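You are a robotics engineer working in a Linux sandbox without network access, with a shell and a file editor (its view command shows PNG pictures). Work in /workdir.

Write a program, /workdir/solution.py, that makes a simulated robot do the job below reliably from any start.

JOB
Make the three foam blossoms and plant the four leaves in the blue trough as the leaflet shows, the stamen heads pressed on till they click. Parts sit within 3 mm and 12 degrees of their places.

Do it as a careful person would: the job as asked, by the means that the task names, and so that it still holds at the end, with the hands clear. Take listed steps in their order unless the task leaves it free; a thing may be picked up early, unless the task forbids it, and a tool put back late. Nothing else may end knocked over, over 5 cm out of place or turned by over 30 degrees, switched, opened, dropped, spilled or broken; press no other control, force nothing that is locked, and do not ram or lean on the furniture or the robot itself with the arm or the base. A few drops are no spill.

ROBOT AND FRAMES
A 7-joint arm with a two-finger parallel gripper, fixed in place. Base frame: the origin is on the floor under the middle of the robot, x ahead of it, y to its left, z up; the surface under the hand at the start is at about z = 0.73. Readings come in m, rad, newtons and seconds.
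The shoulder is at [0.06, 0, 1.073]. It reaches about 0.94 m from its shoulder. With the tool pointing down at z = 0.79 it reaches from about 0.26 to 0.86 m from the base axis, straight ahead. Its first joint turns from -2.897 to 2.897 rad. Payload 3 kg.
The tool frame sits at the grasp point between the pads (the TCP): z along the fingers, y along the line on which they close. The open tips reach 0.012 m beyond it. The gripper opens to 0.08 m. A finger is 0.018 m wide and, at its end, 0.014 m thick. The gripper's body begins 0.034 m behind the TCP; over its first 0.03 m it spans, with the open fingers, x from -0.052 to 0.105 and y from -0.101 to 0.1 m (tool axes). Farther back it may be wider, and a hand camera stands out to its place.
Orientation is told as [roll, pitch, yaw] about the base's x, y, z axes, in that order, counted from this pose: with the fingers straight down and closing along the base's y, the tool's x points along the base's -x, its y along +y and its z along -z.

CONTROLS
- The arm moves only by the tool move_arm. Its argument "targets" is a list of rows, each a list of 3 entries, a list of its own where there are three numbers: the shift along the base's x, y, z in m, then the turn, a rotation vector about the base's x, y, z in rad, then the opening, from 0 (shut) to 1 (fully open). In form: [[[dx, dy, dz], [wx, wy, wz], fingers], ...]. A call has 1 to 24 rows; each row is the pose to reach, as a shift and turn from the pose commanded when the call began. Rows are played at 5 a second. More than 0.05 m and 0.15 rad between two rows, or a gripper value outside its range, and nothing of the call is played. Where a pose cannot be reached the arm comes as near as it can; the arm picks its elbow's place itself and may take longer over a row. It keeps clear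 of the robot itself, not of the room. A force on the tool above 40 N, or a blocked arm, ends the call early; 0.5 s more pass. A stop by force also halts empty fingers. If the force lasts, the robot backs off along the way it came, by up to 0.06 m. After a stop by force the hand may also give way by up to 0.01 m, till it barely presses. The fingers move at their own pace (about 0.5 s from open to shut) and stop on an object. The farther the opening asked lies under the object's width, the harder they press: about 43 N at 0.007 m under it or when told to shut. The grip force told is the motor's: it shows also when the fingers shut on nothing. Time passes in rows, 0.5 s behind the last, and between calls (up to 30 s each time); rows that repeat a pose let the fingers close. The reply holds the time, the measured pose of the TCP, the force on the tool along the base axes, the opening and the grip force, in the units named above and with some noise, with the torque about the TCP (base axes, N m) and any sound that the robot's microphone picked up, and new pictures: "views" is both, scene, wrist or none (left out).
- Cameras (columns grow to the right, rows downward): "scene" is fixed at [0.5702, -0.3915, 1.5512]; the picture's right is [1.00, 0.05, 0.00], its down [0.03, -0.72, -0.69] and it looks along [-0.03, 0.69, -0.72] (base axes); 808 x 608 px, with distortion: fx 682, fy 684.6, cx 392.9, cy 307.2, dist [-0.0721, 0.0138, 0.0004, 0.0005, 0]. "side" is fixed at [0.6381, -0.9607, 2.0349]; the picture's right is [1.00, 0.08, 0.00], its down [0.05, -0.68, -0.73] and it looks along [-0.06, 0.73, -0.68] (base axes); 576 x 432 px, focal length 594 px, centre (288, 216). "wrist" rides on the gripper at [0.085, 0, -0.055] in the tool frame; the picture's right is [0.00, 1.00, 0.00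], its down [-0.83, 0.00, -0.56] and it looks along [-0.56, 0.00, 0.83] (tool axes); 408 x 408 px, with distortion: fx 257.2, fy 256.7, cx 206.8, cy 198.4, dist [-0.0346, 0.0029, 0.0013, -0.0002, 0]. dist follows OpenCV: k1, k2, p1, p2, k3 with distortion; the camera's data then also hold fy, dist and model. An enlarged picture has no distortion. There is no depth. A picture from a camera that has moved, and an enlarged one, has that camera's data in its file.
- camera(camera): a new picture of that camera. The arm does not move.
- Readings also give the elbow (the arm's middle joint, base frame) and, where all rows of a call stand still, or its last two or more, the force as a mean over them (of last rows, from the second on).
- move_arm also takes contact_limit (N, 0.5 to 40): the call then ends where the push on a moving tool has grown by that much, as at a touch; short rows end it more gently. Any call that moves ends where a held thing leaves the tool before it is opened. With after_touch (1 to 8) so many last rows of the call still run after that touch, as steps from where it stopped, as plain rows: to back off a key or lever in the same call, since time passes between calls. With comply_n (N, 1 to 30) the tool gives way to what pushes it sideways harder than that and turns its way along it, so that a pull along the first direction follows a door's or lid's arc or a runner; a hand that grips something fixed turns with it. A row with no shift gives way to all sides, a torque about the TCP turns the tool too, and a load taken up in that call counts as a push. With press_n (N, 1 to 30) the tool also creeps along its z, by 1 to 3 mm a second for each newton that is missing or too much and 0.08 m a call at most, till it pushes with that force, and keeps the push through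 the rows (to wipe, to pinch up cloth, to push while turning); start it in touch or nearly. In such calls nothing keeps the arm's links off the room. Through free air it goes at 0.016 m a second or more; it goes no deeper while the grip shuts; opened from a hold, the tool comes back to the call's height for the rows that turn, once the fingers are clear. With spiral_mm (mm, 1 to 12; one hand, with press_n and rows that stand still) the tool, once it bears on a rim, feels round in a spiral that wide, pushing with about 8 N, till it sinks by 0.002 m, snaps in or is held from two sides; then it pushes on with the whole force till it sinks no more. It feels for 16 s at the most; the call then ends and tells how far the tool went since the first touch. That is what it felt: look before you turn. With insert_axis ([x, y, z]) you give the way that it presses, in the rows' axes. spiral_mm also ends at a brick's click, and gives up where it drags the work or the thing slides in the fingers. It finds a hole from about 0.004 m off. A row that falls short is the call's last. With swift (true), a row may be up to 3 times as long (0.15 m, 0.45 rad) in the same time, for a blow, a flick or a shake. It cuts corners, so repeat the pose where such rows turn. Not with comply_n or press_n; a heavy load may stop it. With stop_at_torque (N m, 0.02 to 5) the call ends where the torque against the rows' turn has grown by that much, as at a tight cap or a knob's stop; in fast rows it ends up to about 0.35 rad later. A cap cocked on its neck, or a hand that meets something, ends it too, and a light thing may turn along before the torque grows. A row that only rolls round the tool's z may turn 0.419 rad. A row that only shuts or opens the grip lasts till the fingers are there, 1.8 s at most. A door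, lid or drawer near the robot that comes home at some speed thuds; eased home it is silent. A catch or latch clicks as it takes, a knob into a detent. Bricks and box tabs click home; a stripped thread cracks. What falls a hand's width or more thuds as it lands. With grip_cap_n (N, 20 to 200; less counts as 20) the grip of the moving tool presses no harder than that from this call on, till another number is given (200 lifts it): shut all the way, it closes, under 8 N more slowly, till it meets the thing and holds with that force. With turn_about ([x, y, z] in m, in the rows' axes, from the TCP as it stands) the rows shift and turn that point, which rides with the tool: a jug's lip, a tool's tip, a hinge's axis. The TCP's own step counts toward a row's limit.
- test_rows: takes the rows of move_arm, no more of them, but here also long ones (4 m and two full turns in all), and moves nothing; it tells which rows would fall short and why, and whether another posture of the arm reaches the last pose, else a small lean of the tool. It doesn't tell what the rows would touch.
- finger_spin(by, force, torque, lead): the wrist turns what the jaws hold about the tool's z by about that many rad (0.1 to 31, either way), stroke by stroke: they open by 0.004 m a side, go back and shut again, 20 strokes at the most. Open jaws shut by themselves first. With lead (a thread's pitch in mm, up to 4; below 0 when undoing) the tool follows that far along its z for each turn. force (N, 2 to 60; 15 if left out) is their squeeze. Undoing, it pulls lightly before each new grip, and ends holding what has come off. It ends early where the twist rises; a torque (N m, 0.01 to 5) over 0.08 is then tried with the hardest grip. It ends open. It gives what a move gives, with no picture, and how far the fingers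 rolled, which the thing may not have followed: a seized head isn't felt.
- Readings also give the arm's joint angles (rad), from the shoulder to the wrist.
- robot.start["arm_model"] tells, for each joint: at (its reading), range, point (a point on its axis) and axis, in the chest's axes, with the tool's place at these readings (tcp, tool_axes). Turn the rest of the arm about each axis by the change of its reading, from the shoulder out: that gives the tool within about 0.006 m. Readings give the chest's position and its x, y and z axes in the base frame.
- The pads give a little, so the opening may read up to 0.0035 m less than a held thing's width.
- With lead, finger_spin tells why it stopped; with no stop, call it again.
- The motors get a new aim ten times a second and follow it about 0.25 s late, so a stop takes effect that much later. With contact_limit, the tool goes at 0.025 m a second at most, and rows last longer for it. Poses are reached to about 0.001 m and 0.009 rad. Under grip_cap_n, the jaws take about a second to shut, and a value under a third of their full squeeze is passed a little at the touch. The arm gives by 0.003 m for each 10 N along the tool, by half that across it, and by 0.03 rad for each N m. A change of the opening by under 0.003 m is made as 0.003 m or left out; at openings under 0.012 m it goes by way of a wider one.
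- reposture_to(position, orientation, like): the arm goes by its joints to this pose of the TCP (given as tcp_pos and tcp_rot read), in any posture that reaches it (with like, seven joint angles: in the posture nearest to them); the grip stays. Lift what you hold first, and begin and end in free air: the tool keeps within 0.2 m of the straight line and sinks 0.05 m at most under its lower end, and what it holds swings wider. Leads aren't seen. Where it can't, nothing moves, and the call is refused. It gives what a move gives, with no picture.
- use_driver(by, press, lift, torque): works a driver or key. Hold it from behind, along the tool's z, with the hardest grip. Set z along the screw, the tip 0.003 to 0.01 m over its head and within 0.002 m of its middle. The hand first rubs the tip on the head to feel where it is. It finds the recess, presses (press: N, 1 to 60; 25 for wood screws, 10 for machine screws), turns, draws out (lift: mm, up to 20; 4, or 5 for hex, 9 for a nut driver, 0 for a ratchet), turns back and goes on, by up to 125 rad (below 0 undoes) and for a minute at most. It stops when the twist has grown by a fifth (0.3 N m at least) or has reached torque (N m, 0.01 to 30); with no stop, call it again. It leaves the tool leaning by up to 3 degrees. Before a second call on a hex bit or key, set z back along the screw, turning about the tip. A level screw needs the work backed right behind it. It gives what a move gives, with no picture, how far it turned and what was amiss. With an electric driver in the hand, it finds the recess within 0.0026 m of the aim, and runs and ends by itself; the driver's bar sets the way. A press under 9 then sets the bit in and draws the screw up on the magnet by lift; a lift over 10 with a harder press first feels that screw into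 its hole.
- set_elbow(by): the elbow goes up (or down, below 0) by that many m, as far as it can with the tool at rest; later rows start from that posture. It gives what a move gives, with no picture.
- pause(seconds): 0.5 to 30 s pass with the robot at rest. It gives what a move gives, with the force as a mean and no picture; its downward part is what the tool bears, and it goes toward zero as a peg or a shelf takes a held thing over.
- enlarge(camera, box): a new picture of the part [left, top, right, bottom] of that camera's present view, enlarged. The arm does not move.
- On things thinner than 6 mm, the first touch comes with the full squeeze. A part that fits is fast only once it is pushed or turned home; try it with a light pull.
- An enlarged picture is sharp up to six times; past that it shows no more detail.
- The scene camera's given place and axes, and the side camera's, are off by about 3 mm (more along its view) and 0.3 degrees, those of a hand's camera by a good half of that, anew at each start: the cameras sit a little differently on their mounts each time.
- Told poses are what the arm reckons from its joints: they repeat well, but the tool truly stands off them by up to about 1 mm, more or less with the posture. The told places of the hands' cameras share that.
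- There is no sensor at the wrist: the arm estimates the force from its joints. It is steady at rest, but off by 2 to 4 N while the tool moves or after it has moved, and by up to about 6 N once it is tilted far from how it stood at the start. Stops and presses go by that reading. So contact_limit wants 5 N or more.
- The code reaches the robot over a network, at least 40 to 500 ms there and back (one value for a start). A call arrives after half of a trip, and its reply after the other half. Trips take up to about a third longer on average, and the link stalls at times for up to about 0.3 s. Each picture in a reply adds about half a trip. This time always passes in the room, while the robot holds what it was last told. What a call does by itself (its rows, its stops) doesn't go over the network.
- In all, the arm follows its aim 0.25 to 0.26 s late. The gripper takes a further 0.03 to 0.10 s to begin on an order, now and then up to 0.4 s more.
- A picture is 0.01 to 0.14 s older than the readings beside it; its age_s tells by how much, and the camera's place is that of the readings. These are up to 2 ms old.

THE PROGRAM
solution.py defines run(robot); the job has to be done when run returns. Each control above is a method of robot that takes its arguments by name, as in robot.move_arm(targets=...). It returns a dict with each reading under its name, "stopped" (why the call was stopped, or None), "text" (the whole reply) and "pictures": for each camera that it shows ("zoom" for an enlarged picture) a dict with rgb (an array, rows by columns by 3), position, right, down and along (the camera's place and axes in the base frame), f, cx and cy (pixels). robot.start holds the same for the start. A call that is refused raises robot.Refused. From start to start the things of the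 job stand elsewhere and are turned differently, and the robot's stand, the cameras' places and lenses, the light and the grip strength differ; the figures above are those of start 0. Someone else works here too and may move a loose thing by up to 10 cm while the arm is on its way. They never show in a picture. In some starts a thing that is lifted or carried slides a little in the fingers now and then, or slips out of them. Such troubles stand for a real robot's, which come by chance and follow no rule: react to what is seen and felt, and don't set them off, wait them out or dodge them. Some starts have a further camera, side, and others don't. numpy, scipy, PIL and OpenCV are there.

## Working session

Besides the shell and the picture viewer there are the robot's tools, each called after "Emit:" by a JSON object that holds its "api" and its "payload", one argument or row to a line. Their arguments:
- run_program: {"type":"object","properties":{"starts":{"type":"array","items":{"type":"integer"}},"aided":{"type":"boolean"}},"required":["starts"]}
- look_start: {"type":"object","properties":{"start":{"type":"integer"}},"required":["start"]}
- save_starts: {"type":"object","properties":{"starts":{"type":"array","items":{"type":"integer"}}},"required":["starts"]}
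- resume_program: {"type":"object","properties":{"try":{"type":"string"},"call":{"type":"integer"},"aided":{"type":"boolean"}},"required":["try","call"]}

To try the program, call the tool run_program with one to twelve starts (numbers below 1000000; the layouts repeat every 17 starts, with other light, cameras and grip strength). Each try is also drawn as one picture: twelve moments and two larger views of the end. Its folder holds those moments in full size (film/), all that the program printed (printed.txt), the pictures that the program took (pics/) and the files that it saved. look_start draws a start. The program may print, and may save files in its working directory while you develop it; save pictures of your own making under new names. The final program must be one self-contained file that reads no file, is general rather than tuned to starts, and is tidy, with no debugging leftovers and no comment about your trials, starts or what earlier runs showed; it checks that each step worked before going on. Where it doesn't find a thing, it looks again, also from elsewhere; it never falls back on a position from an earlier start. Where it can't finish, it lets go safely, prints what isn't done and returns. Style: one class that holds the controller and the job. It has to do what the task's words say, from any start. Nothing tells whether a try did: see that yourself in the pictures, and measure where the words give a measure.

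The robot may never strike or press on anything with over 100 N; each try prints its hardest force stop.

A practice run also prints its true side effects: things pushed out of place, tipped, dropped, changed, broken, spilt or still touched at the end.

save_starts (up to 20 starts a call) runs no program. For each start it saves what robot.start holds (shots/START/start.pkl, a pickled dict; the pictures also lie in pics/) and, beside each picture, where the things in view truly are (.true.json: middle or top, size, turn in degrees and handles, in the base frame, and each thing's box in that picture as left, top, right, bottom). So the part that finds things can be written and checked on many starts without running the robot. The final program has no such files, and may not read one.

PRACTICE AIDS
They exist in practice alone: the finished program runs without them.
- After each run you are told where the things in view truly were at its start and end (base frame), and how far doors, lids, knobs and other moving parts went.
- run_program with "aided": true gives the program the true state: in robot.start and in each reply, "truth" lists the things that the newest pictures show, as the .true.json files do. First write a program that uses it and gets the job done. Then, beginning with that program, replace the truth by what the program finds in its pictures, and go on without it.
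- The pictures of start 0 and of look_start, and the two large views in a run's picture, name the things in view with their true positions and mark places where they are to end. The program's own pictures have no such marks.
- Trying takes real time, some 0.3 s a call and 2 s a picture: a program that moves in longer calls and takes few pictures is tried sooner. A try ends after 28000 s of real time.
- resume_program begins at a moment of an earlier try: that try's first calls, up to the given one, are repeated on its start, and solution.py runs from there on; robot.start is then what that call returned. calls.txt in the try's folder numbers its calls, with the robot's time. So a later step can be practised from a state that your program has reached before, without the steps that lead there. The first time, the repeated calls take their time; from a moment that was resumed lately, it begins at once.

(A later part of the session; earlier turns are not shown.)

```bash
cd /workdir && cat src/e_find.py src/f_arm.py src/p_ctrl.py
```

```text
# ---------------------------------------------------------------- finding the trough

SOIL_HEIGHT = 0.776


def from_above(view, T, bounds, cell):
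    """The picture laid on the xy plane of T, within (left, right, near, far); rows run along y."""
    x, y = np.meshgrid(np.arange(*bounds[:2], cell), np.arange(*bounds[2:], cell))
    points = apply(T, np.dstack([x, y, 0 * x]))
    return sample(view.lab, pixels(view, points)), in_sight(view, points), points


def trough_guesses(view, height, count=4):
    """Poses at which the picture shows a bluish, light rim round darker, browner soil; the best first."""
    cell = 3 * MM
    lab, seen, points = from_above(view, pose(UP * height), (-0.3, 1.2, -1.2, 1.2), cell)
    rim_like = (0.5 * lab[..., 0] - lab[..., 1] - lab[..., 2]) * seen
    x, y = np.meshgrid(*[np.arange(-55, 56) * cell / MM] * 2)
    guesses = []
    for degrees in range(0, 180, 3):
        along, across = np.abs(apply(spin(-degrees), np.dstack([x, y, 0 * x]))[..., :2]).transpose(2, 0, 1)
        out = np.maximum(along - 145, across - 48)
        scores = []
        for side in ((along > across + 97), (along <= across + 97)):
            rim, soil = side & (np.abs(out) < 3), side & (out < -5) & (out > -17)
            scores.append(cv2.filter2D(rim_like, -1, (rim / rim.sum() - soil / soil.sum()).astype(np.float32)))
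        score = np.minimum(*scores) + scores[1]
        best = np.unravel_index(score.argmax(), score.shape)
        guesses.append((score[best], pose(points[best]) @ spin(degrees)))
    guesses.sort(key=lambda guess: -guess[0])
    return [T if T[:2, 1] @ T[:2, 3] > 0 else T @ spin(180) for _, T in guesses[:count]]


def spotted_trough(view, world):
    """The trough's best fit, in the base frame, anywhere in a view whose own frame stands at world."""
    view = Record(**{**vars(view), "eye": world @ view.eye, "screens": [(world @ T, box) for T, box in view.screens[:1]]})
    return max((refine(MODELS["trough"], T, [view], (12, 8, 5, 3, 2), shift=20, tilt=0.3, twist=5)
                for T in trough_guesses(view, SOIL_HEIGHT)), key=lambda fit: fit.fit)


def trough_near(view, T):
    """The trough's best fit in a view that has it roughly at T. Its rim's two edges are easily mixed up."""
    shifts = np.arange(-15, 16, 5) * MM
    return max((refine(MODELS["trough"], T @ pose((x, y, 0)), [view], (4, 3, 2, 1.2), shift=1.5, tilt=0.05, twist=1)
                for x in shifts for y in shifts), key=lambda fit: fit.fit)


def calibrate(views, world, mount, reaches):
    """The trough's pose and the hand camera's true seat, from pictures of the trough."""
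    doubt = np.array([30, 30, 30, 0.5, 0.5, 50, 2, 2, 2, 5, 5, 5]) * MM
    offset = np.zeros(12)
    for reach in reaches:
        rows = []
        for view in views:
            view.eye, view.screens = view.told @ mount, view.screens[:1]
            points, gradient, miss, weight, span = edge_equations(view, MODELS["trough"], world, reach * MM)
            axes = view.eye[:3, :3]
            jacobian = np.hstack([gradient, np.cross(points - world[:3, 3], gradient), -gradient @ axes,
                                  -np.cross(points - view.eye[:3, 3], gradient) @ axes])
            rows.append((jacobian, miss, weight * 0.2, np.full(len(miss), max(0.5, span / 5))))
        step = robust_step(*map(np.concatenate, zip(*rows)), doubt ** -2.0, offset)
        offset += step
        world, mount = nudged(world, step[:6]), mount @ nudged(np.eye(4), step[6:])
    return world, mount, edge_fit(MODELS["trough"], world, views)


def camera_seat(tools, cameras):
    """The told camera's pose in the tool's frame, and the steady offset between their told places."""
    tools, cameras = np.array(tools), np.array(cameras)
    rows = np.concatenate([np.hstack([tool[:3, :3], np.eye(3)]) for tool in tools])
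    seat, bias = np.linalg.lstsq(rows, (cameras - tools)[:, :3, 3].ravel(), rcond=None)[0].reshape(2, 3)
    return pose(seat, Rotation.from_matrix((inverse(tools) @ cameras)[:, :3, :3]).mean().as_matrix()), bias


# ---------------------------------------------------------------- the arm's joints

def make_arm(start, world):
    """The arm in the given frame; its limits leave out a straight elbow, a straight wrist and a hand folded back."""
    model = start["arm_model"]
    chest = inverse(world) @ pose(start["chest position"], np.transpose(start["chest axes"]))
    limits = np.transpose(model["range"]) + [[0.06], [-0.06]]
    limits[0, 1], limits[0, 3], limits[:, 5] = -0.9, 0.66, (0.1, 2.5)
    return Record(at=np.array(model["at"]), limits=limits, points=apply(chest, model["point"]),
                  axes=unit(model["axis"] @ chest[:3, :3].T), ahead=heading(chest[:3, 0]),
                  tool=chest @ pose(model["tcp"], np.transpose(model["tool_axes"])))


def forward(arm, postures):
    """For each posture: the tool's pose, and a point and the axis of each joint."""
    chain = np.tile(np.eye(4), (len(postures), 1, 1))
    points, axes = np.zeros((2, len(postures), 7, 3))
    for k, angles in enumerate((postures - arm.at).T[:, :, None, None]):
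        points[:, k] = chain[:, :3, :3] @ arm.points[k] + chain[:, :3, 3]
        axes[:, k] = chain[:, :3, :3] @ arm.axes[k]
        generator = np.zeros((4, 4))
        generator[:3] = np.column_stack([np.cross(np.eye(3), arm.axes[k]), np.cross(arm.points[k], arm.axes[k])])
        chain = chain @ (np.eye(4) + np.sin(angles) * generator + (1 - np.cos(angles)) * (generator @ generator))
    return chain @ arm.tool, points, axes


def solve(arm, goals, postures, rounds=30, ease=0.15):
    """Postures near the given ones that reach the goals, eased off the joints' ends, and whether they do."""
    low, high = arm.limits
    for k in range(rounds + 1):
        tools, points, axes = forward(arm, postures)
        turns = Rotation.from_matrix(goals[..., :3, :3] @ tools[:, :3, :3].transpose(0, 2, 1)).as_rotvec()
        miss = np.hstack([goals[..., :3, 3] - tools[:, :3, 3], 0.3 * turns])
        if k == rounds:
            return postures, np.linalg.norm(miss, axis=1) < 1.5 * MM
        jacobian = np.concatenate([np.cross(axes, tools[:, None, :3, 3] - points), 0.3 * axes], 2).transpose(0, 2, 1)
        free = np.where((postures <= low) | (postures >= high), 0.1, 1.0)[:, None]
        weighted = (jacobian * free).transpose(0, 2, 1)
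        pseudo = weighted @ np.linalg.inv(jacobian @ weighted + 1e-4 * np.eye(6))
        drift = ease * (k < rounds - 4) * (np.clip(postures, low + 0.6, high - 0.6) - postures)
        step = drift + (pseudo @ (miss - (jacobian @ drift[..., None])[..., 0])[..., None])[..., 0]
        postures = np.clip(postures + step / np.maximum(1, np.abs(step).max(1, keepdims=True) / 0.35), low, high)


def within_reach(arm, tools):
    """A quick test that sorts out poses for which the wrist would be too far from the shoulder."""
    span = tools[:, :3, 3] - 0.207 * tools[:, :3, 2] - arm.points[1]
    along = np.sum(span * tools[:, :3, 2], 1)
    return np.hypot(along, np.linalg.norm(np.cross(span, tools[:, :3, 2]), axis=1) - 0.088) < 0.714


def postures_for(arm, tools, present):
    """For each pose several postures, found from the present one and from some usual ones, and which reach it."""
    usual = np.array([[0, 0.5, 0, 1.7, wrist, 1.0, roll] for wrist in (-1.8, 0, 1.8) for roll in (-2.3, 0.7)])
    seeds = np.tile(np.vstack([present, usual]), (len(tools), 1, 1))
    away = tools[:, :3, 3] - arm.points[0]
    seeds[:, 1:, 0] = np.radians(wrapped(np.degrees(np.arctan2(away[:, 1], away[:, 0])) - arm.ahead))[:, None]
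    postures, reached = solve(arm, np.repeat(tools, seeds.shape[1], 0), seeds.reshape(-1, 7))
    return postures.reshape(seeds.shape), reached.reshape(seeds.shape[:2])


def strain(arm, postures):
    """Nil in an easy posture, and up to about one with a joint at its end or the elbow swung far out."""
    slack = np.minimum(postures - arm.limits[0], arm.limits[1] - postures)
    slack[..., 3] += 0.15
    return np.sum(np.maximum(0, 1 - slack / 0.35) ** 2, -1) + 4 * np.clip(np.abs(postures[..., 2] * postures[..., 1]) - 1, 0, 0.5) ** 2


# ---------------------------------------------------------------- the controller and the job

SURVEY = ((-440, 60), (-440, -160), (-250, -160), (-250, 60), (0, 90), (-70, -160), (110, -160), (240, 70), (290, -160),
          (430, -160), (430, 70))


class Trouble(Exception):
    """A step that could not be done as planned."""


class Missing(Exception):
    """A part that is nowhere to be seen."""


class Florist:
    """Poses are kept in the frame in which the trough was found, which stands at self.world in the robot's base frame."""

    def __init__(self, robot):
        self.robot = robot
        self.trough, self.mount, self.bias, self.clicks = np.eye(4), np.eye(4), np.zeros(3), 0
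        self.set_world(np.eye(4), robot.start)
        self.lens = robot.start["pictures"]["wrist"]
        self.camera = inverse(self.tool) @ make_view(self.lens).told
        self.opening = FULL_OPENING
        self.loose, self.planted, self.held, self.awkward = [], {}, None, []
        self.leaflet = LEAFLET + np.array([(-60, 40), (0, 0), (0, 0)]) * MM
        self.random = np.random.default_rng(0)

    # ------------------------------------------------------------ moving

    def set_world(self, world, reply):
        self.world, self.arm = world, make_arm(self.robot.start, world)
        self.note(reply)

    def note(self, reply):
        self.reply, self.posture = reply, np.array(reply["joint angles"])
        told = pose(reply["tcp_pos"], Rotation.from_euler("xyz", reply["tcp_rot"]).as_matrix()) @ POINTING_DOWN
        self.tool = inverse(self.world) @ told
        self.clicks += bool(re.search("heard:.*(snap|click)", reply.get("text", "")))

    def move(self, goal, pace=0.04, rest=0, leeway=0.01, **limits):
        """Goes straight to the goal, at so many metres a row. False if it was stopped by a touch."""
        for _ in range(8):
            shift = self.world[:3, :3] @ (goal[:3, 3] - self.tool[:3, 3])
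            roll = self.world[:3, :3] @ rotation_between(self.tool, goal)
            count = int(max(np.linalg.norm(shift) / pace, np.linalg.norm(roll) / 0.14)) + 1
            shares = np.minimum(np.arange(1, count + rest + 1) / count, 1)[:24]
            rows = [[list(shift * share), list(roll * share), self.opening / FULL_OPENING] for share in shares]
            self.note(self.robot.move_arm(targets=rows, **limits))
            stopped = self.reply["stopped"]
            if stopped and "held thing" not in stopped:
                return False
            if not stopped and shares[-1] == 1:
                break
        if distance(self.tool, goal) > leeway:
            raise Trouble("a pose is out of reach")
        return True

    def align(self, goal):
        """Comes as near to the goal as the arm can."""
        for _ in range(4):
            if not self.move(goal, 0.005, 1) or distance(self.tool, goal) < 0.45 * MM:
                break

    def step(self, rise, rows=3, **limits):
        """Shifts the arm's aim up or down, wherever the tool itself has got to."""
        self.note(self.robot.move_arm(targets=[[[0, 0, rise], [0, 0, 0], self.opening / FULL_OPENING]] * rows, **limits))

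    def set_fingers(self, opening, force=20):
        self.opening = float(np.clip(opening, 0, FULL_OPENING))
        for _ in range(4):
            self.step(0, 5, grip_cap_n=force)
            if not self.reply["stopped"]:
                break

    def fixed_points(self):
        return np.concatenate([apply(self.trough, TROUGH_POINTS), leaflet_ends(self.leaflet)]
                              + [part_points(part) for part in self.planted.values()])

    def loose_points(self, but=None):
        return np.concatenate([np.zeros((0, 3))] + [part_points(part) for part in self.loose if part is not but])

    def things(self):
        """Points of the stems and of all parts that are not in the hand."""
        return np.concatenate([self.fixed_points(), self.loose_points()])

    def path_gap(self, path):
        """The least room along a path of postures, relative to what is wanted there."""
        steps = np.concatenate([np.linspace(a, b, int(np.abs(b - a).max() / 0.025) + 2)
                                for a, b in zip(path, path[1:])])
        tools, things = forward(self.arm, steps)[0], self.things()
        gap = np.minimum(hand_gap(tools, self.opening, things), arm_gap(self.arm, steps, things))
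        if self.held:
            load = carried(tools, part_points(self.held, self.held.in_hand)[::3])
            gap = np.minimum(gap, np.minimum(room_gap(load), cKDTree(things).query(load)[0] - 3 * MM).min(1))
        gone = np.r_[0, np.cumsum(np.abs(np.diff(steps, axis=0)).max(1))]
        wanted = np.minimum(0.03, np.minimum(gap[0] + 0.1 * gone, gap[-1] + 0.1 * (gone[-1] - gone)))
        return float((gap - wanted).min())

    def raised(self, posture, height):
        tool = forward(self.arm, posture[None])[0][0]
        inward = unit((self.arm.points[0] - tool[:3, 3]) * [1, 1, 0])
        return solve(self.arm, shifted(tool, (UP + 0.15 * inward) * height), posture[None], 15)[0][0]

    def arch(self, first, last):
        """Postures in short steps after the first, up to the last, with which the tool does not sag."""
        steps = np.linspace(first, last, int(np.abs(last - first).max() / 0.9) + 2)
        tools = forward(self.arm, steps)[0]
        tools[:, 2, 3] = np.maximum(tools[:, 2, 3], np.linspace(*tools[[0, -1], 2, 3], len(steps)))
        return [*solve(self.arm, tools, steps, 10, 0)[0][1:-1], last]

    def route(self, posture):
        routes = []
        for first, second in ((0, 0), (0.04, 0.04), (0.09, 0.03), (0.03, 0.09), (0.1, 0.1), (0.17, 0.17), (0.27, 0.27)):
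            via = [self.raised(self.posture, first), self.raised(posture, second)] if first else []
            path = [self.posture]
            for corner in via + [posture]:
                path += self.arch(path[-1], corner)
            routes.append((self.path_gap(path), path))
            if routes[-1][0] > -3 * MM:
                return path
        gap, path = max(routes, key=lambda route: route[0])
        if gap < -20 * MM:
            raise Trouble("no free way")
        return path

    def travel(self, posture):
        """Goes to the posture through free air, by the joints where the robot will, else in short straight moves."""
        for step in self.route(posture)[1:]:
            goal = self.world @ forward(self.arm, step[None])[0][0] @ POINTING_DOWN
            try:
                self.note(self.robot.reposture_to(position=list(goal[:3, 3]), like=list(step),
                                                  orientation=list(Rotation.from_matrix(goal[:3, :3]).as_euler("xyz"))))
                free = not self.reply["stopped"] or "held thing" in self.reply["stopped"]
            except self.robot.Refused:
                free = all(self.move(tool, leeway=0.06) for tool in forward(self.arm, np.linspace(self.posture, step, 5)[1:])[0])
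            if not free:
                raise Trouble("the arm was stopped on its way")

    def best_postures(self, tools, things):
        """For each pose the easiest posture that reaches it and keeps clear, and its cost."""
        postures, reached = postures_for(self.arm, tools, self.posture)
        clear = arm_gap(self.arm, postures.reshape(-1, 7), things).reshape(reached.shape) > 0
        cost = 0.12 * np.linalg.norm(postures - self.posture, axis=2) + strain(self.arm, postures)
        cost = np.where(reached & clear, cost, np.inf)
        return postures[np.arange(len(tools)), cost.argmin(1)], cost.min(1)

    # ------------------------------------------------------------ looking

    def snap(self, point, radius):
        """An enlarged picture of the hand camera, of so many metres round the point."""
        lens, size = self.lens, len(self.lens["rgb"])
        local = apply(inverse(self.tool @ self.camera), point)
        depth = max(local[2], 0.03)
        half = int(np.clip(radius / depth * lens["f"], size / 12, size / 2))
        u, v = np.clip(local[:2] / depth * lens["f"] + [lens["cx"], lens["cy"]], half, size - half).astype(int).tolist()
        reply = self.robot.enlarge(camera="wrist", box=[u - half, v - half, u + half, v + half])
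        view = make_view(reply["pictures"]["zoom"])
        view.told = shifted(view.told, -self.bias)
        view.tool = inverse(self.world) @ view.told @ inverse(self.camera)
        view.eye = view.tool @ self.camera @ self.mount
        view.screens = [(view.tool, np.concatenate([finger_boxes(self.reply["grip_width"]), PALM[:1]])),
                        (self.trough, TROUGH[None]), (np.eye(4), RACK[None]), (SHEAR, self.leaflet[None])]
        return view

    def others(self, part=None):
        """The parts whose poses are known, but for this one."""
        return [other for other in (*self.planted.values(), *self.loose) if other.sure and other is not part]

    def trough_view(self, view, trough):
        """The view with the parts left out that might be mistaken for the edges of the trough, if it stands so."""
        shown = [make_part(part.kind, trough @ inverse(self.trough) @ part.pose, True) for part in self.planted.values()]
        shown += [make_part(self.held.kind, view.tool @ self.held.in_hand, True)] if self.held else []
        view = behind(view, shown + self.loose)
        view.screens = [view.screens[0], (trough, TROUGH[None] + [6 * MM, -6 * MM]), *view.screens[2:]]
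        return view

    def slack(self, point):
        """How far the trough stands off its reckoned place, which differs a little with the arm's posture;
        None if it isn't there."""
        view = self.trough_view(self.snap(point, 0.11), self.trough)
        fit = refine(MODELS["trough"], self.trough, [view], (2, 1.2, 0.7, 0.5), shift=0.6, tilt=0.01, twist=0.01)
        return fit.pose[:3, 3] - self.trough[:3, 3] if fit.fit > 0.7 and distance(fit.pose, self.trough) < 1.5 * MM else None

    def follow_trough(self):
        """Measures the trough anew, as it stands loose, and takes along what is in it."""
        views, fits = [], []
        for reach in (0.3, 0.22):
            views.append(self.look(self.trough[:3, 3], 0.17, reach, views, (60, 90)))
        bare = Record(**{**vars(views[0]), "screens": views[0].screens[:1]})
        for guess in (self.trough, inverse(self.world) @ spotted_trough(bare, self.world).pose):
            T = levelled(trough_near(bare, guess).pose, 0)
            fits.append(refine(MODELS["trough"], T, [self.trough_view(view, T) for view in views], shift=1, tilt=0.01, twist=0.5))
        best = max(fits, key=lambda fit: fit.fit)
        if best.fit < 0.6:
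            raise Trouble("the trough was lost from sight")
        shift = levelled(best.pose, 0) @ inverse(self.trough)
        for part in self.planted.values():
            part.pose = shift @ part.pose
        self.trough = shift @ self.trough

    def look(self, point, radius, reach=0.16, earlier=(), slopes=(55, 90), pointing=None):
        """Takes the camera to a free place within reach of the point, unlike the earlier views, for a picture."""
        tools = np.array([spin(yaw) @ POINTING_DOWN @ turn([0, pitch, 0]) @ turn([roll, 0, 0]) for yaw in range(0, 360, 30)
                          for pitch in (-0.3, 0, 0.3, 0.6, 0.9) for roll in (-0.4, 0, 0.4)])
        eyes = tools @ self.camera
        tools[:, :3, 3] = point - reach * eyes[:, :3, 2] - eyes[:, :3, 3]
        sights, things = eyes[:, :3, 2], self.things()
        slope = np.degrees(np.arcsin(-sights[:, 2]))
        cost = np.abs(slope - np.clip(slope, *slopes)) / 20 + self.random.random(len(tools)) / 20
        for view in earlier:
            cost += np.maximum(0, 40 - np.degrees(np.arccos(sights @ unit(point - view.eye[:3, 3]) * 0.999))) / 15
        if pointing is not None:
            cost += 8 * np.linalg.norm(tools[:, :3, 2] - pointing, axis=1) ** 2
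        for side in ((0.02, 0, 0), (-0.02, 0, 0), (0, 0.02, 0), (0, -0.02, 0)):
            cost += screened(point - reach * sights, point + side, ROOM[2:4]) / 2
        cost += 0.1 * np.arccos(np.clip((np.einsum("nij,ij->n", tools[:, :3, :3], self.tool[:3, :3]) - 1) / 2, -1, 1))
        usable = np.flatnonzero(within_reach(self.arm, tools) & (hand_gap(tools, self.opening, things) > 0.015))
        usable = usable[np.argsort(cost[usable])[:30]]
        if len(usable):
            postures, effort = self.best_postures(tools[usable], things)
            if np.isfinite(effort.min()):
                self.travel(postures[np.argmin(cost[usable] + effort)])
                self.step(0, 1)
                return self.snap(point, radius)
        if reach > 0.45:
            raise Trouble("no place to look from")
        return self.look(point, radius, reach + 0.05, earlier, slopes, pointing)

    def find_trough(self):
        """Finds the trough with the room's cameras, then measures it and the hand camera's seat from near by."""
        for name in ("scene", "side", "wrist"):
            if name not in self.robot.start["pictures"]:
                continue
            view = make_view(self.robot.camera(camera=name)["pictures"][name])
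            best = spotted_trough(view, np.eye(4))
            if best.fit > 0.5 and self.measure_trough(levelled(best.pose, SOIL_HEIGHT)):
                view.eye = inverse(best.pose) @ view.told
                return self.find_leaflet(view)
        raise Trouble("the trough was not found")

    def measure_trough(self, world):
        """Looks at the trough with the hand leaning every way, which also tells how the camera sits on the hand."""
        self.set_world(world, self.reply)
        views, tools = [], []
        for lean, degrees in ((0, 0), (50, 90), (50, 160), (50, 220), (0, 180), (50, 320), (50, 20), (0, 0)):
            point = np.array([-0.09 * bearing(degrees)[0] * bool(views), 0, 0.02])
            reach = 0.18 if views else 0.3
            views.append(self.look(point, reach / 2, reach, pointing=unit(bearing(degrees) * np.tan(np.radians(lean)) - UP)))
            tools.append(self.world @ self.tool)
            if len(views) == 1:
                self.set_world(world @ levelled(trough_near(views[0], np.eye(4)).pose, 0), self.reply)
            views[-1].screens[0] = (tools[-1], views[-1].screens[0][1])
        self.camera, bias = camera_seat(tools, [view.told for view in views])
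        self.bias = self.bias + bias
        for view in views:
            view.told = shifted(view.told, -bias)
        world, self.mount, fit = calibrate(views, self.world, self.mount, (5, 3, 2, 1.2, 0.8, 0.5, 0.5))
        self.set_world(world, self.reply)
        return fit > 0.65

    def find_leaflet(self, overview):
        """Narrows down the room that is left free for the leaflet."""
        views = [overview, self.look(np.array([0.19, 0.15, -0.03]), 0.1, 0.24, slopes=(60, 90))]
        views[-1].screens.pop()
        best = max((refine(MODELS["leaflet"], pose((x, 0, 0)), views, (8, 5, 3, 2), shift=4, tilt=0.3, twist=0.5)
                    for x in np.arange(-0.06, 0.04, 0.01)), key=lambda fit: fit.fit)
        if best.fit > 0.6:
            self.leaflet = LEAFLET + np.array([best.pose[0, 3] + np.array([-6, 6]) * MM, (0, 0), (0, 0)])

    def sort_out(self, views, point, radius):
        """Replaces what was known of the loose parts about the point by what the views show."""
        self.loose = [part for part in self.loose if np.linalg.norm((middle_of(part) - point)[:2]) > radius]
        self.loose = merged(self.loose, parts_in(views, [make_part("stems", self.trough, True)] + self.others(), self.random))

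    def scan(self, point, radius=0.11):
        self.sort_out([self.look(point, 0.15, 0.27, slopes=(80, 90))], point, radius)

    def survey(self, scatter=0.0):
        """Looks over the whole work place for loose parts."""
        self.loose = []
        for x, y in SURVEY + self.random.normal(size=(len(SURVEY), 2)) * scatter:
            self.scan(np.array([x, y, -35]) * MM, 0)

    def search(self):
        """Looks everywhere again, from other places, and also round the stems."""
        self.survey(25)
        for x, y, _ in STEMS:
            self.inspect(apply(self.trough, np.array([x, y, 20]) * MM))

    def inspect(self, point):
        """Finds anew, from two sides, what lies about the point."""
        views = []
        for _ in range(2):
            views.append(self.look(point, 0.06, 0.16, views))
        self.sort_out(views, point, 0.042)
```

```bash
cd /workdir && cat src/g_room.py src/h_parts.py src/i_search.py
```

```text
# ---------------------------------------------------------------- room and hand as boxes (built in mm)

def boxes(*rows):
    """Boxes from rows of x, y and z ranges."""
    return np.array(rows, float).reshape(-1, 3, 2) * MM


def box_gap(points, box):
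    gap = -np.inf
    for k in range(3):
        gap = np.maximum(gap, np.maximum(box[k, 0] - points[..., k], points[..., k] - box[k, 1]))
    return gap


def box_corners(box):
    return np.array(np.meshgrid(*box)).reshape(3, -1).T


def chain_points(corners, spacing):
    """Points along a line through the corners."""
    corners = np.array(corners, float)
    return np.concatenate([np.linspace(a, b, int(np.linalg.norm(b - a) / spacing) + 2)
                           for a, b in zip(corners, corners[1:])]) * MM


def top_edges(box, spacing):
    return chain_points(box_corners(box)[[1, 3, 7, 5, 1]] / MM, spacing)


def screened(eye, points, solids):
    """Whether a box stands between the eye and each point."""
    sight = points - eye
    ends = (solids + [MM, -MM] - eye[..., None, :, None]) / np.where(sight == 0, 1e-9, sight)[..., None, :, None]
    near, far = ends.min(-1).max(-1), ends.max(-1).min(-1)
    return np.any((near < far) & (far > 0) & (near < 1), -1)


# The work place, in the trough's frame.
BENCH, MAT, TROUGH, RACK, *CLOTH, WALL = ROOM = boxes(
    (-617, 1500, -248, 450, -800, -46), (-420, 380, -190, 130, -60, -40), (-147, 147, -50, 50, -60, 0),
    (186, 214, -149, 90, -60, -22), (280, 345, 215, 290, -60, -22), (345, 400, 192, 260, -60, -24),
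    (295, 490, 255, 420, -60, 20), (-2000, 2000, 440, 600, -800, 1500))
RACK_HOLES = ((200, -135), (200, -65), (200, 5), (200, 75))
PEGS = ((335, 20), (335, -50), (335, -120))
EDGES = np.concatenate([top_edges(MAT, 8), top_edges(RACK, 5)] + [top_edges(box, 15) for box in CLOTH]
                       + [chain_points([(x, y, -40), (x, y, -33)], 4) for x, y in PEGS])
# The leaflet leans back, and may stand more to the left or to the right: its frame is sheared, its middle always there.
SHEAR = np.array([[1, 0, 0, 0], [0, 1, 0.577, 0.151 - 0.577 * BENCH[2, 1]], [0, 0, 1, 0], [0, 0, 0, 1]])
LEAFLET, LEAFLET_MIDDLE = boxes((-210, 210, 0, 200, -46, 211), (-180, 150, 0, 400, -60, 215))
MODELS["leaflet"] = mesh([surface(apply(SHEAR, box_corners(LEAFLET)[:4]).reshape(2, 2, 3) / MM)], 6)
STEM_POINTS = np.concatenate([chain_points([(x + side, y - side, 0), (x - side, y + side, z + PIN_LENGTH)], 4)
                              for x, y, z in STEMS for side in (-2, 2)])
TROUGH_POINTS = np.concatenate([STEM_POINTS, top_edges(TROUGH, 5)])
# In the tool's frame: a finger (y counted from its pad), and the rest of the hand.
FINGER = boxes((-8.75, 8.75, 0, 14, -5, 12), (-10, 10, 5, 20, -14, -5), (-11, 11, 10, 26, -34, -14))
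PALM = boxes((-23, 23, -102, 102, -60, -34), (-29, 29, -102, 102, -110, -60), (-52, 0, -18, 18, -86, -45),
             (60, 108, -15, 15, -86, -47), (0, 90, -10, 10, -105, -62), (-46, 46, -100, 100, -155, -108))
HAND_CORNERS = np.concatenate([box_corners(box) for box in (*PALM, boxes((-9, 9, -54, 54, 0, 12))[0])])
POINTING_DOWN = pose(axes=np.diag([-1.0, 1.0, -1.0]))
PALM_MARGIN, ARM_MARGIN, PAD_TIP, PAD_HALF, FULL_OPENING = 5 * MM, 12 * MM, 12 * MM, 8.75 * MM, 80 * MM


def finger_boxes(opening):
    right = FINGER + np.array([0, opening / 2, 0])[:, None]
    left = right.copy()
    left[:, 1] = -right[:, 1, ::-1]
    return np.concatenate([right, left])


def room_gap(points):
    return np.min([box_gap(points, box) for box in ROOM] + [0.85 * box_gap(apply(inverse(SHEAR), points), LEAFLET_MIDDLE)], 0)


def leaflet_ends(box):
    """Points of the leaflet's face to the left and right of its middle."""
    across = np.r_[np.arange(box[0, 0], LEAFLET_MIDDLE[0, 0], 0.013), np.arange(box[0, 1], LEAFLET_MIDDLE[0, 1], -0.013)]
    return apply(SHEAR, [(x, 0, z) for x in across for z in np.linspace(*box[2], 20)])


def support_height(points):
    """The height of what lies under each point."""
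    return np.max([np.where(box_gap(points * [1, 1, 0] + UP * box[2, 0], box) <= 0, box[2, 1], BENCH[2, 1])
                   for box in (MAT, TROUGH, RACK)], 0)


def carried(tools, points):
    """Points of the tool's frame, for each of the tool's poses."""
    return points @ tools[:, :3, :3].transpose(0, 2, 1) + tools[:, None, :3, 3]


def points_gap(tools, narrow, wide, points):
    """How far the hand keeps from the points, at each pose and any opening from narrow to wide."""
    if not len(points):
        return np.ones(len(tools))
    local = ((points - tools[:, None, :3, 3]) @ tools[:, :3, :3]).astype(np.float32)
    local[..., 1] = np.abs(local[..., 1])
    gaps = [box_gap(local, box).min(1) - PALM_MARGIN for box in PALM]
    narrow, wide = np.reshape(narrow, (-1, 1)) / 2, np.reshape(wide, (-1, 1)) / 2
    local[..., 1] -= np.clip(local[..., 1] - 7 * MM, narrow, wide)
    return np.min(gaps + [box_gap(local, box).min(1) for box in FINGER], 0)


def nearby_gap(tools, opening, points):
    """As points_gap, for many poses and points: those far from the hand are left out."""
    gap, opening = np.ones(len(tools)), np.broadcast_to(opening, len(tools))
    for first in range(0, len(tools), 30):
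        batch = slice(first, first + 30)
        hull = carried(tools[batch], HAND_CORNERS).reshape(-1, 3)
        near = points[box_gap(points, np.column_stack([hull.min(0), hull.max(0)])) < 0.03]
        gap[batch] = points_gap(tools[batch], opening[batch], opening[batch], near)
    return gap


def hand_gap(tools, opening, things):
    """How far the hand keeps from the room and from the points of things, at each pose."""
    opening = np.broadcast_to(opening, len(tools))
    spread = opening[:, None, None] / 2 * tools[:, None, :3, 1]
    corners = np.concatenate([box_corners(box) for box in FINGER])
    fingers = np.hstack([carried(tools, corners) + spread, carried(tools, corners * [1, -1, 1]) - spread])
    palm = carried(tools, np.concatenate([box_corners(box) for box in PALM]))
    gap = np.minimum(room_gap(fingers).min(1), room_gap(palm).min(1) - PALM_MARGIN)
    free = gap > -2 * MM
    gap[free] = np.minimum(gap[free], nearby_gap(tools[free], opening[free], np.concatenate([EDGES, things])))
    return gap


def arm_gap(arm, postures, things):
    """How far the forearm and the wrist keep from the room and from the points of things."""
    tools, points, axes = forward(arm, postures)
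    elbow, wrist = points[:, 3], points[:, 4]
    balls = np.stack([elbow + (wrist - elbow) * share for share in (0, 0.25, 0.5, 0.75, 1)]
                     + [wrist + side * 0.065 * axes[:, 5] for side in (-1, 1)]
                     + [tools[:, :3, 3] - back * tools[:, :3, 2] for back in (0.252, 0.207, 0.162)], 1)
    radii = np.array([90, 75, 70, 70, 62, 55, 55, 55, 60, 52]) * MM
    nearest = cKDTree(things).query(balls)[0]
    return (np.minimum(room_gap(balls), nearest) - radii).min(1) - ARM_MARGIN


# ---------------------------------------------------------------- telling parts from what they lie on

BACKDROP_TINTS = np.array([(0.2, -0.32), (0.06, 0.03), (0.23, -0.26), (-0.06, 0.04), (0.04, -0.03)])


def backdrop(view):
    """What each pixel would show without the parts: 0 hidden or unknown, 1 wood, 2 mat, 3 soil, 4 trough, 5 floor."""
    uv = np.dstack(np.meshgrid(*[np.arange(0.5, n, 2) for n in view.size]))
    eye, bench, mat, soil = view.eye[:3, 3], *[at_height(view, uv, box[2, 1]) for box in (BENCH, MAT, TROUGH)]
    label = np.where(bench[..., 1] < BENCH[1, 0], 5, 1)
    label[box_gap(mat, MAT) < 1e-6] = 2
    label[screened(eye, bench, ROOM[3:4] + [-MM, MM])] = 1
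    to_trough = inverse(view.screens[1][0])
    label[screened(apply(to_trough, eye), apply(to_trough, bench), ROOM[2:3] + [-MM, MM])] = 4
    label[box_gap(apply(to_trough, soil) * [1, 1, 0] - 0.01 * UP, TROUGH) < -4.2 * MM] = 3
    for T, solids in (view.screens[-1], (np.eye(4), ROOM[4:])):
        label[screened(apply(inverse(T), eye), apply(inverse(T), bench), solids + [-3 * MM, 3 * MM])] = 0
    label[np.abs(bench[..., 0] + 0.02) > 0.592] = 0
    return cv2.resize(label.astype(np.uint8), tuple(view.size), interpolation=cv2.INTER_NEAREST)


def hand_mask(view):
    mask, (T, solids) = np.zeros(view.rgb.shape[:2], np.uint8), view.screens[0]
    for box in solids[:2 * len(FINGER)] + [-2 * MM, 2 * MM]:
        cv2.fillConvexPoly(mask, cv2.convexHull(pixels(view, apply(T, box_corners(box))).astype(np.int32)), 1)
    return mask > 0


def tints(view):
    """Red and blue against green, as logarithms: these change little with shade."""
    logs = np.log(cv2.GaussianBlur(view.rgb.astype(np.float32), (0, 0), 0.9) + 6)
    return logs[..., ::2] - logs[..., 1:2]


def foreground(view):
    """The pixels that differ from the backdrop, and those of which nothing can be told."""
    label, tint, green = backdrop(view), tints(view), view.rgb[..., 1].astype(np.float32)
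    grain = np.linalg.norm(at_height(view, view.centre, MAT[2, 1]) - view.eye[:3, 3]) / view.focal[0] / MM
    blind = (label == 0) | hand_mask(view)
    odd, borders = np.full(label.shape, 9.0), np.zeros(label.shape)
    for k, usual in enumerate(BACKDROP_TINTS, 1):
        plain = (label == k) & (np.linalg.norm(tint - usual, axis=2) < 0.22) & ~blind & (view.owner == 0)
        typical = np.median(np.vstack([tint[plain], np.tile(usual, (200, 1))]), 0)
        way = typical - usual
        share = np.clip((tint - usual) @ way / (way @ way + 1e-6), 0.6 * (np.linalg.norm(way) < 0.09), 1)
        differs = np.linalg.norm(tint - usual - share[..., None] * way, axis=2)
        if k == 1:
            paler = cv2.morphologyEx(cv2.blur(view.rgb[..., 2], (3, 3)), cv2.MORPH_TOPHAT, disc(11 / grain)) > 18
            differs = np.where(view.rgb[..., 0] > 250, np.maximum(paler & (tint[..., 1] > -0.2), -0.36 - tint[..., 1]), differs)
        if k == 2 and plain.any():
            differs[green > 2.3 * np.median(green[plain])] = 1
        near = cv2.dilate((label == k).astype(np.uint8), disc(2.5 / grain)) > 0
        odd, borders = np.where(near, np.minimum(odd, differs), odd), borders + near
    mask = ((odd > np.where(borders > 1, 0.17, 0.12)) & ~blind).astype(np.uint8)
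    mask = cv2.morphologyEx(mask, cv2.MORPH_OPEN, disc(0.7 / grain))
    return cv2.morphologyEx(mask, cv2.MORPH_CLOSE, disc(1.0 / grain)) > 0, blind


def disc(radius):
    return cv2.getStructuringElement(cv2.MORPH_ELLIPSE, (2 * max(1, int(round(radius))) + 1,) * 2)


# ---------------------------------------------------------------- finding parts, however they lie

COLOURS = dict(calyx="green", leaf="green", large="white", medium="yellow", head="yellow", small="orange")
SOCKETS = cKDTree(np.array(HOLES + RACK_HOLES) * MM)
SYMMETRY = dict(calyx=72, large=72, medium=72, small=72, leaf=360, head=1)


def make_part(kind, T, sure, merit=0.0):
    return Record(kind=kind, pose=T, sure=sure, merit=merit)


def part_points(part, T=None):
    return apply(part.pose if T is None else T, MODELS[part.kind].hull)


def middle_of(part):
    return apply(part.pose, MODELS[part.kind].middle)


def over_trough(part):
    return box_gap(middle_of(part) * [1, 1, 0], TROUGH) <= 0


def grain_at(view, point):
    """The width of a pixel at the point."""
    return np.linalg.norm(point - view.eye[:3, 3]) / view.focal[0]


def opened(mask, radius):
    return cv2.morphologyEx(mask.astype(np.uint8), cv2.MORPH_OPEN, disc(radius)) > 0


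def grown(mask, radius):
    return cv2.dilate(mask.astype(np.uint8), disc(radius)) > 0


def colour_patches(view, mask, grain):
    """Where the mask clearly has the colour of one or another kind of part."""
    red, blue = tints(view).transpose(2, 0, 1)
    green, pale = (red < -0.12) & (blue < -0.2), blue > -0.58
    patches = dict(green=(green, 1), white=(~green & (blue > -0.7) & (view.rgb[..., 1] > 90), 7),
                   yellow=(~green & ~pale & (red < 0.35), 2.5), orange=(~pale & (red >= 0.33), 3.5))
    return {colour: opened(mask & patch, radius * MM / grain) for colour, (patch, radius) in patches.items()}


def all_orientations(kind):
    count = 110
    height, round_about = 1 - 2 * np.arange(count) / (count - 0.99), 2.39996 * np.arange(count)
    tips = np.column_stack([np.cos(round_about), np.sin(round_about), 0 * height]) * np.arccos(height)[:, None]
    spins = np.linspace(0, SYMMETRY[kind], SYMMETRY[kind] // 20 + 1, endpoint=False)
    return (np.array([turn(tip) for tip in tips])[:, None] @ np.array([spin(a) for a in spins])).reshape(-1, 4, 4)


def settle(model, poses, shadows, scale):
    """One step that draws each pose into the shadows' room and out to their outlines, and its cost before that."""
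    points, every = carried(poses, model.hull), np.arange(len(poses))[:, None]
    spots, pulls, weights = [], [], []
    for view, way_in, outline, grain in ((each.view, each.way_in, each.outline, each.grain) for each in shadows):
        uv = pixels(view, points).astype(np.float32)
        nearest = (np.sum(uv ** 2, 2)[:, None] - 2 * outline @ uv.transpose(0, 2, 1)).argmin(2)
        way_out = outline - uv[every, nearest]
        way_out *= np.maximum(0, 1 - 1.2 * MM / (grain * np.linalg.norm(way_out, axis=2, keepdims=True) + 1e-9))
        for spot, way in ((points, sample(way_in, uv)), (points[every, nearest], way_out)):
            spots.append(spot)
            pulls.append(way @ view.eye[:3, :2].T * grain)
            weights.append(np.full(spot.shape[1], (2 if spot is points else 1) / spot.shape[1] / len(shadows)))
    gaps = np.where(SOCKETS.query(points[..., :2])[0] < 5 * MM, 1, room_gap(points))
    spots = np.hstack(spots + [points[every, gaps.argmin(1)[:, None]]])
    pulls = np.hstack(pulls + [-gaps.min(1)[:, None, None] * UP])
    weights = np.concatenate(weights + [[0.1]])
    length, middles = np.linalg.norm(pulls, axis=2), carried(poses, model.middle[None])
    rows = np.concatenate([unit(pulls), np.cross(spots - middles, unit(pulls)) / 0.015], 2)
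    trust = (rows * (weights / (1 + (length / scale) ** 2) ** 2)[..., None]).transpose(0, 2, 1)
    step = np.linalg.solve(trust @ rows + 0.015 * np.eye(6), trust @ length[..., None])[..., 0]
    moved = poses.copy()
    moved[:, :3, :3] = Rotation.from_rotvec(step[:, 3:] / 0.015).as_matrix() @ poses[:, :3, :3]
    moved[:, :3, 3] = middles[:, 0] + step[:, :3] - moved[:, :3, :3] @ model.middle
    return moved, np.minimum(length, scale) @ weights / scale


def tilt_and_twist(kind, A, B):
    """The angles between two poses of a part, leaving out turns that make no difference."""
    between = inverse(A) @ B
    twist = np.degrees(np.arctan2(between[1, 0] - between[0, 1], between[0, 0] + between[1, 1]))
    return angle(A[:3, 2], B[:3, 2]), abs(wrapped(twist, SYMMETRY[kind]))


def likely_poses(kind, poses, shadows):
    """The few different poses, reached from the given ones, that match the shadows best."""
    for count, scale in zip(np.geomspace(len(poses), 120, 14).astype(int), np.geomspace(0.01, 0.002, 14)):
        poses, cost = settle(MODELS[kind], poses[:count], shadows, scale)
        poses, cost = poses[cost.argsort()], np.sort(cost)
    chosen = []
    for T in poses[cost < 1.4 * cost[0] + 0.08]:
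        if len(chosen) < 8 and all(max(tilt_and_twist(kind, T, S)) > 15 or distance(T, S) > 0.006 for S in chosen):
            chosen.append(T)
    return chosen


def shadow(sight, blob):
    """The sight with a blob, points on its outline, and the way into the room from each pixel."""
    way_in = distance_transform_edt(~sight.room, return_distances=False, return_indices=True) - np.indices(blob.shape)
    way_in[:, [0, -1]], way_in[:, :, [0, -1]] = 0, 0
    outline = np.argwhere(blob & grown(~blob, 1))[:, ::-1].astype(np.float32)
    return Record(**vars(sight), blob=blob, outline=spread_out(outline, 50),
                  way_in=np.dstack(way_in[::-1]).astype(np.float32))


def head_sense(T, view):
    """Above nil if the head's top is the redder end, as its anthers are."""
    red = tints(view)[..., 0]
    foot, top = [sample(red, pixels(view, apply(T, [(x * MM, y * MM, z * MM) for x in (-3, 0, 3) for y in (-3, 0, 3)])))
                 for z in (4, 21)]
    return float(np.clip(np.median(top) - np.median(foot), -0.15, 0.15))


def judged(kind, fit, shadows):
    """The fit as a part, with how much of the blobs it explains (mm squared) and whether it can be trusted."""
    covered = spilt = sense = 0.0
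    for each in shadows:
        area = silhouette(each.view, MODELS[kind], fit.pose) * (each.grain / MM) ** 2 / len(shadows)
        covered, spilt = covered + area[each.blob].sum(), spilt + area[~each.room].sum()
        sense += 1.5 * head_sense(fit.pose, each.view) / len(shadows) if kind == "head" else 0
    sense += 0.05 * fit.pose[2, 2] * (kind in LAYERS)
    return make_part(kind, fit.pose, spilt < 0.25 * covered and fit.fit > 0.62,
                     (covered - 1.5 * spilt) * (0.2 + fit.fit + sense))


def blobs_of(mask, grain):
    """The mask's separate patches, without specks, the largest first."""
    mask = opened(mask, 0.8 * MM / grain)
    _, labels, stats, _ = cv2.connectedComponentsWithStats(grown(mask, 3 * MM / grain).astype(np.uint8))
    blobs = [(labels == k) & mask for k in np.argsort(-stats[1:, 4]) + 1]
    return [blob for blob in blobs if blob.sum() * (grain / MM) ** 2 > 90]


def coloured_blobs(sight, colour):
    """The blobs not yet explained that hold this colour, less what has another."""
    foreign = np.any([patch for other, patch in sight.patches.items() if other != colour], 0) & ~sight.patches[colour]
    blobs = blobs_of(sight.left & ~grown(foreign, 1.5 * MM / sight.grain), sight.grain)
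    return [blob for blob in blobs if np.sum(blob & sight.patches[colour]) * (sight.grain / MM) ** 2 > 35]


def blob_heights(colour, blob, sights):
    """Where a blob of the last sight may lie: on what is under it, or where the others show the same colour."""
    view, uv = sights[-1].view, np.argwhere(blob)[::5, ::-1]
    on_soil = support_height(at_height(view, uv.mean(0), 0.008)) == 0
    heights = np.r_[0.008 + (0 if on_soil else MAT[2, 1]), np.arange(-0.04, 0.09, 0.004)]
    shares = np.zeros(len(heights))
    for sight in sights[:-1]:
        alike = np.pad(grown(sight.left & sight.patches[colour], 2 * MM / sight.grain)[1:-1, 1:-1], 1).astype(np.float32)
        shares += [sample(alike, pixels(sight.view, at_height(view, uv, z))).mean() for z in heights]
    best = shares.argmax()
    return heights[[0, best]] if shares[best] > shares[0] + 0.15 and abs(heights[best] - heights[0]) > 0.01 else heights[:1]


def explain(colour, blob, height, sights, random):
    """The part of that colour which best explains a blob of the last sight, and what the others show there."""
    view, uv = sights[-1].view, np.argwhere(blob)[:, ::-1]
    spots = at_height(view, uv, height)
    point, kinds = spots.mean(0), [kind for kind in COLOURS if COLOURS[kind] == colour]
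    if np.any(grown(blob, 2) & sights[-1].cut) and np.abs(uv - view.centre).max(1).min() > view.size[0] / 6:
        return make_part(kinds[-1], pose(point - MODELS[kinds[-1]].middle), False)
    shadows = [shadow(sights[-1], blob)]
    for sight in sights[:-1]:
        there = np.zeros_like(blob)
        there[tuple(np.clip(pixels(sight.view, spots), 0, sight.view.size - 1).astype(int).T[::-1])] = True
        same = [other for other in coloured_blobs(sight, colour) if np.any(other & grown(there, 4 * MM / sight.grain))]
        if same:
            shadows.append(shadow(sight, np.any(same, 0)))
    parts = []
    for kind in kinds:
        poses = all_orientations(kind)
        poses = np.resize(poses, (max(600, len(poses)), 4, 4))
        aside = (random.choice(spots, len(poses)) - point) * random.random((len(poses), 1)) ** 2
        poses[:, :3, 3] = point + aside - poses[:, :3, :3] @ MODELS[kind].hull.mean(0)
        for T in likely_poses(kind, poses, shadows):
            fit = refine(MODELS[kind], T, [each.view for each in shadows], shift=1.5 * len(shadows), tilt=8, twist=8)
            parts.append(judged(kind, fit, shadows))
    return max(parts, key=lambda part: part.merit)


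def make_sight(view, known):
    """A view sorted into what is left to explain, its colours, and the room within which a part may lie.
    Where a known part is, only another colour tells of something in front of it."""
    view, grain = behind(view, known), grain_at(view, at_height(view, view.centre, MAT[2, 1]))
    mask, blind = foreground(view)
    shown = np.array([""] + [COLOURS.get(part.kind, "green") for part in known])[view.owner]
    strange = [patch & ~grown(shown == colour, 2 * MM / grain) for colour, patch in colour_patches(view, mask, grain).items()]
    blind |= grown(view.owner > 0, 1.5 * MM / grain) & ~np.any(strange, 0)
    mask = opened(mask & ~blind, 0.7 * MM / grain)
    room = blind | mask | ~grown(~grown(mask, 3 * MM / grain), 3 * MM / grain)
    cut = np.pad(hand_mask(view)[1:-1, 1:-1], 1, constant_values=True)
    return Record(view=view, grain=grain, left=mask, room=room, cut=cut, patches=colour_patches(view, mask, grain))


def parts_in(views, known, random):
    """The parts, other than the known ones, that the last view shows."""
    sights, parts = [make_sight(view, known) for view in views], []
    last = sights[-1]
    for _ in range(20):
        blobs = [(colour, blob) for colour in last.patches for blob in coloured_blobs(last, colour)]
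        if not blobs:
            break
        colour, blob = max(blobs, key=lambda entry: entry[1].sum())
        part = max((explain(colour, blob, height, sights, random) for height in blob_heights(colour, blob, sights)),
                   key=lambda part: (part.sure, part.merit))
        parts.append(part)
        for sight in sights if part.sure else []:
            sight.left &= ~grown(silhouette(sight.view, MODELS[part.kind], part.pose), 2.5 * MM / sight.grain)
        if np.sum(last.left & blob) > 0.85 * blob.sum():
            last.left &= ~blob
    return parts


def merged(old, new):
    """Both lists of parts, without the doubtful ones that another part accounts for."""
    parts = []
    for part in sorted(new + old, key=lambda part: (not part.sure, -part.merit)):
        alike = [other for other in parts if COLOURS[other.kind] == COLOURS[part.kind]]
        if all(np.linalg.norm((part_points(other) - middle_of(part))[:, :2], axis=1).min() > 0.012 if not part.sure else
               np.linalg.norm(middle_of(other) - middle_of(part)) > 0.009 for other in alike):
            parts.append(part)
    return parts
```

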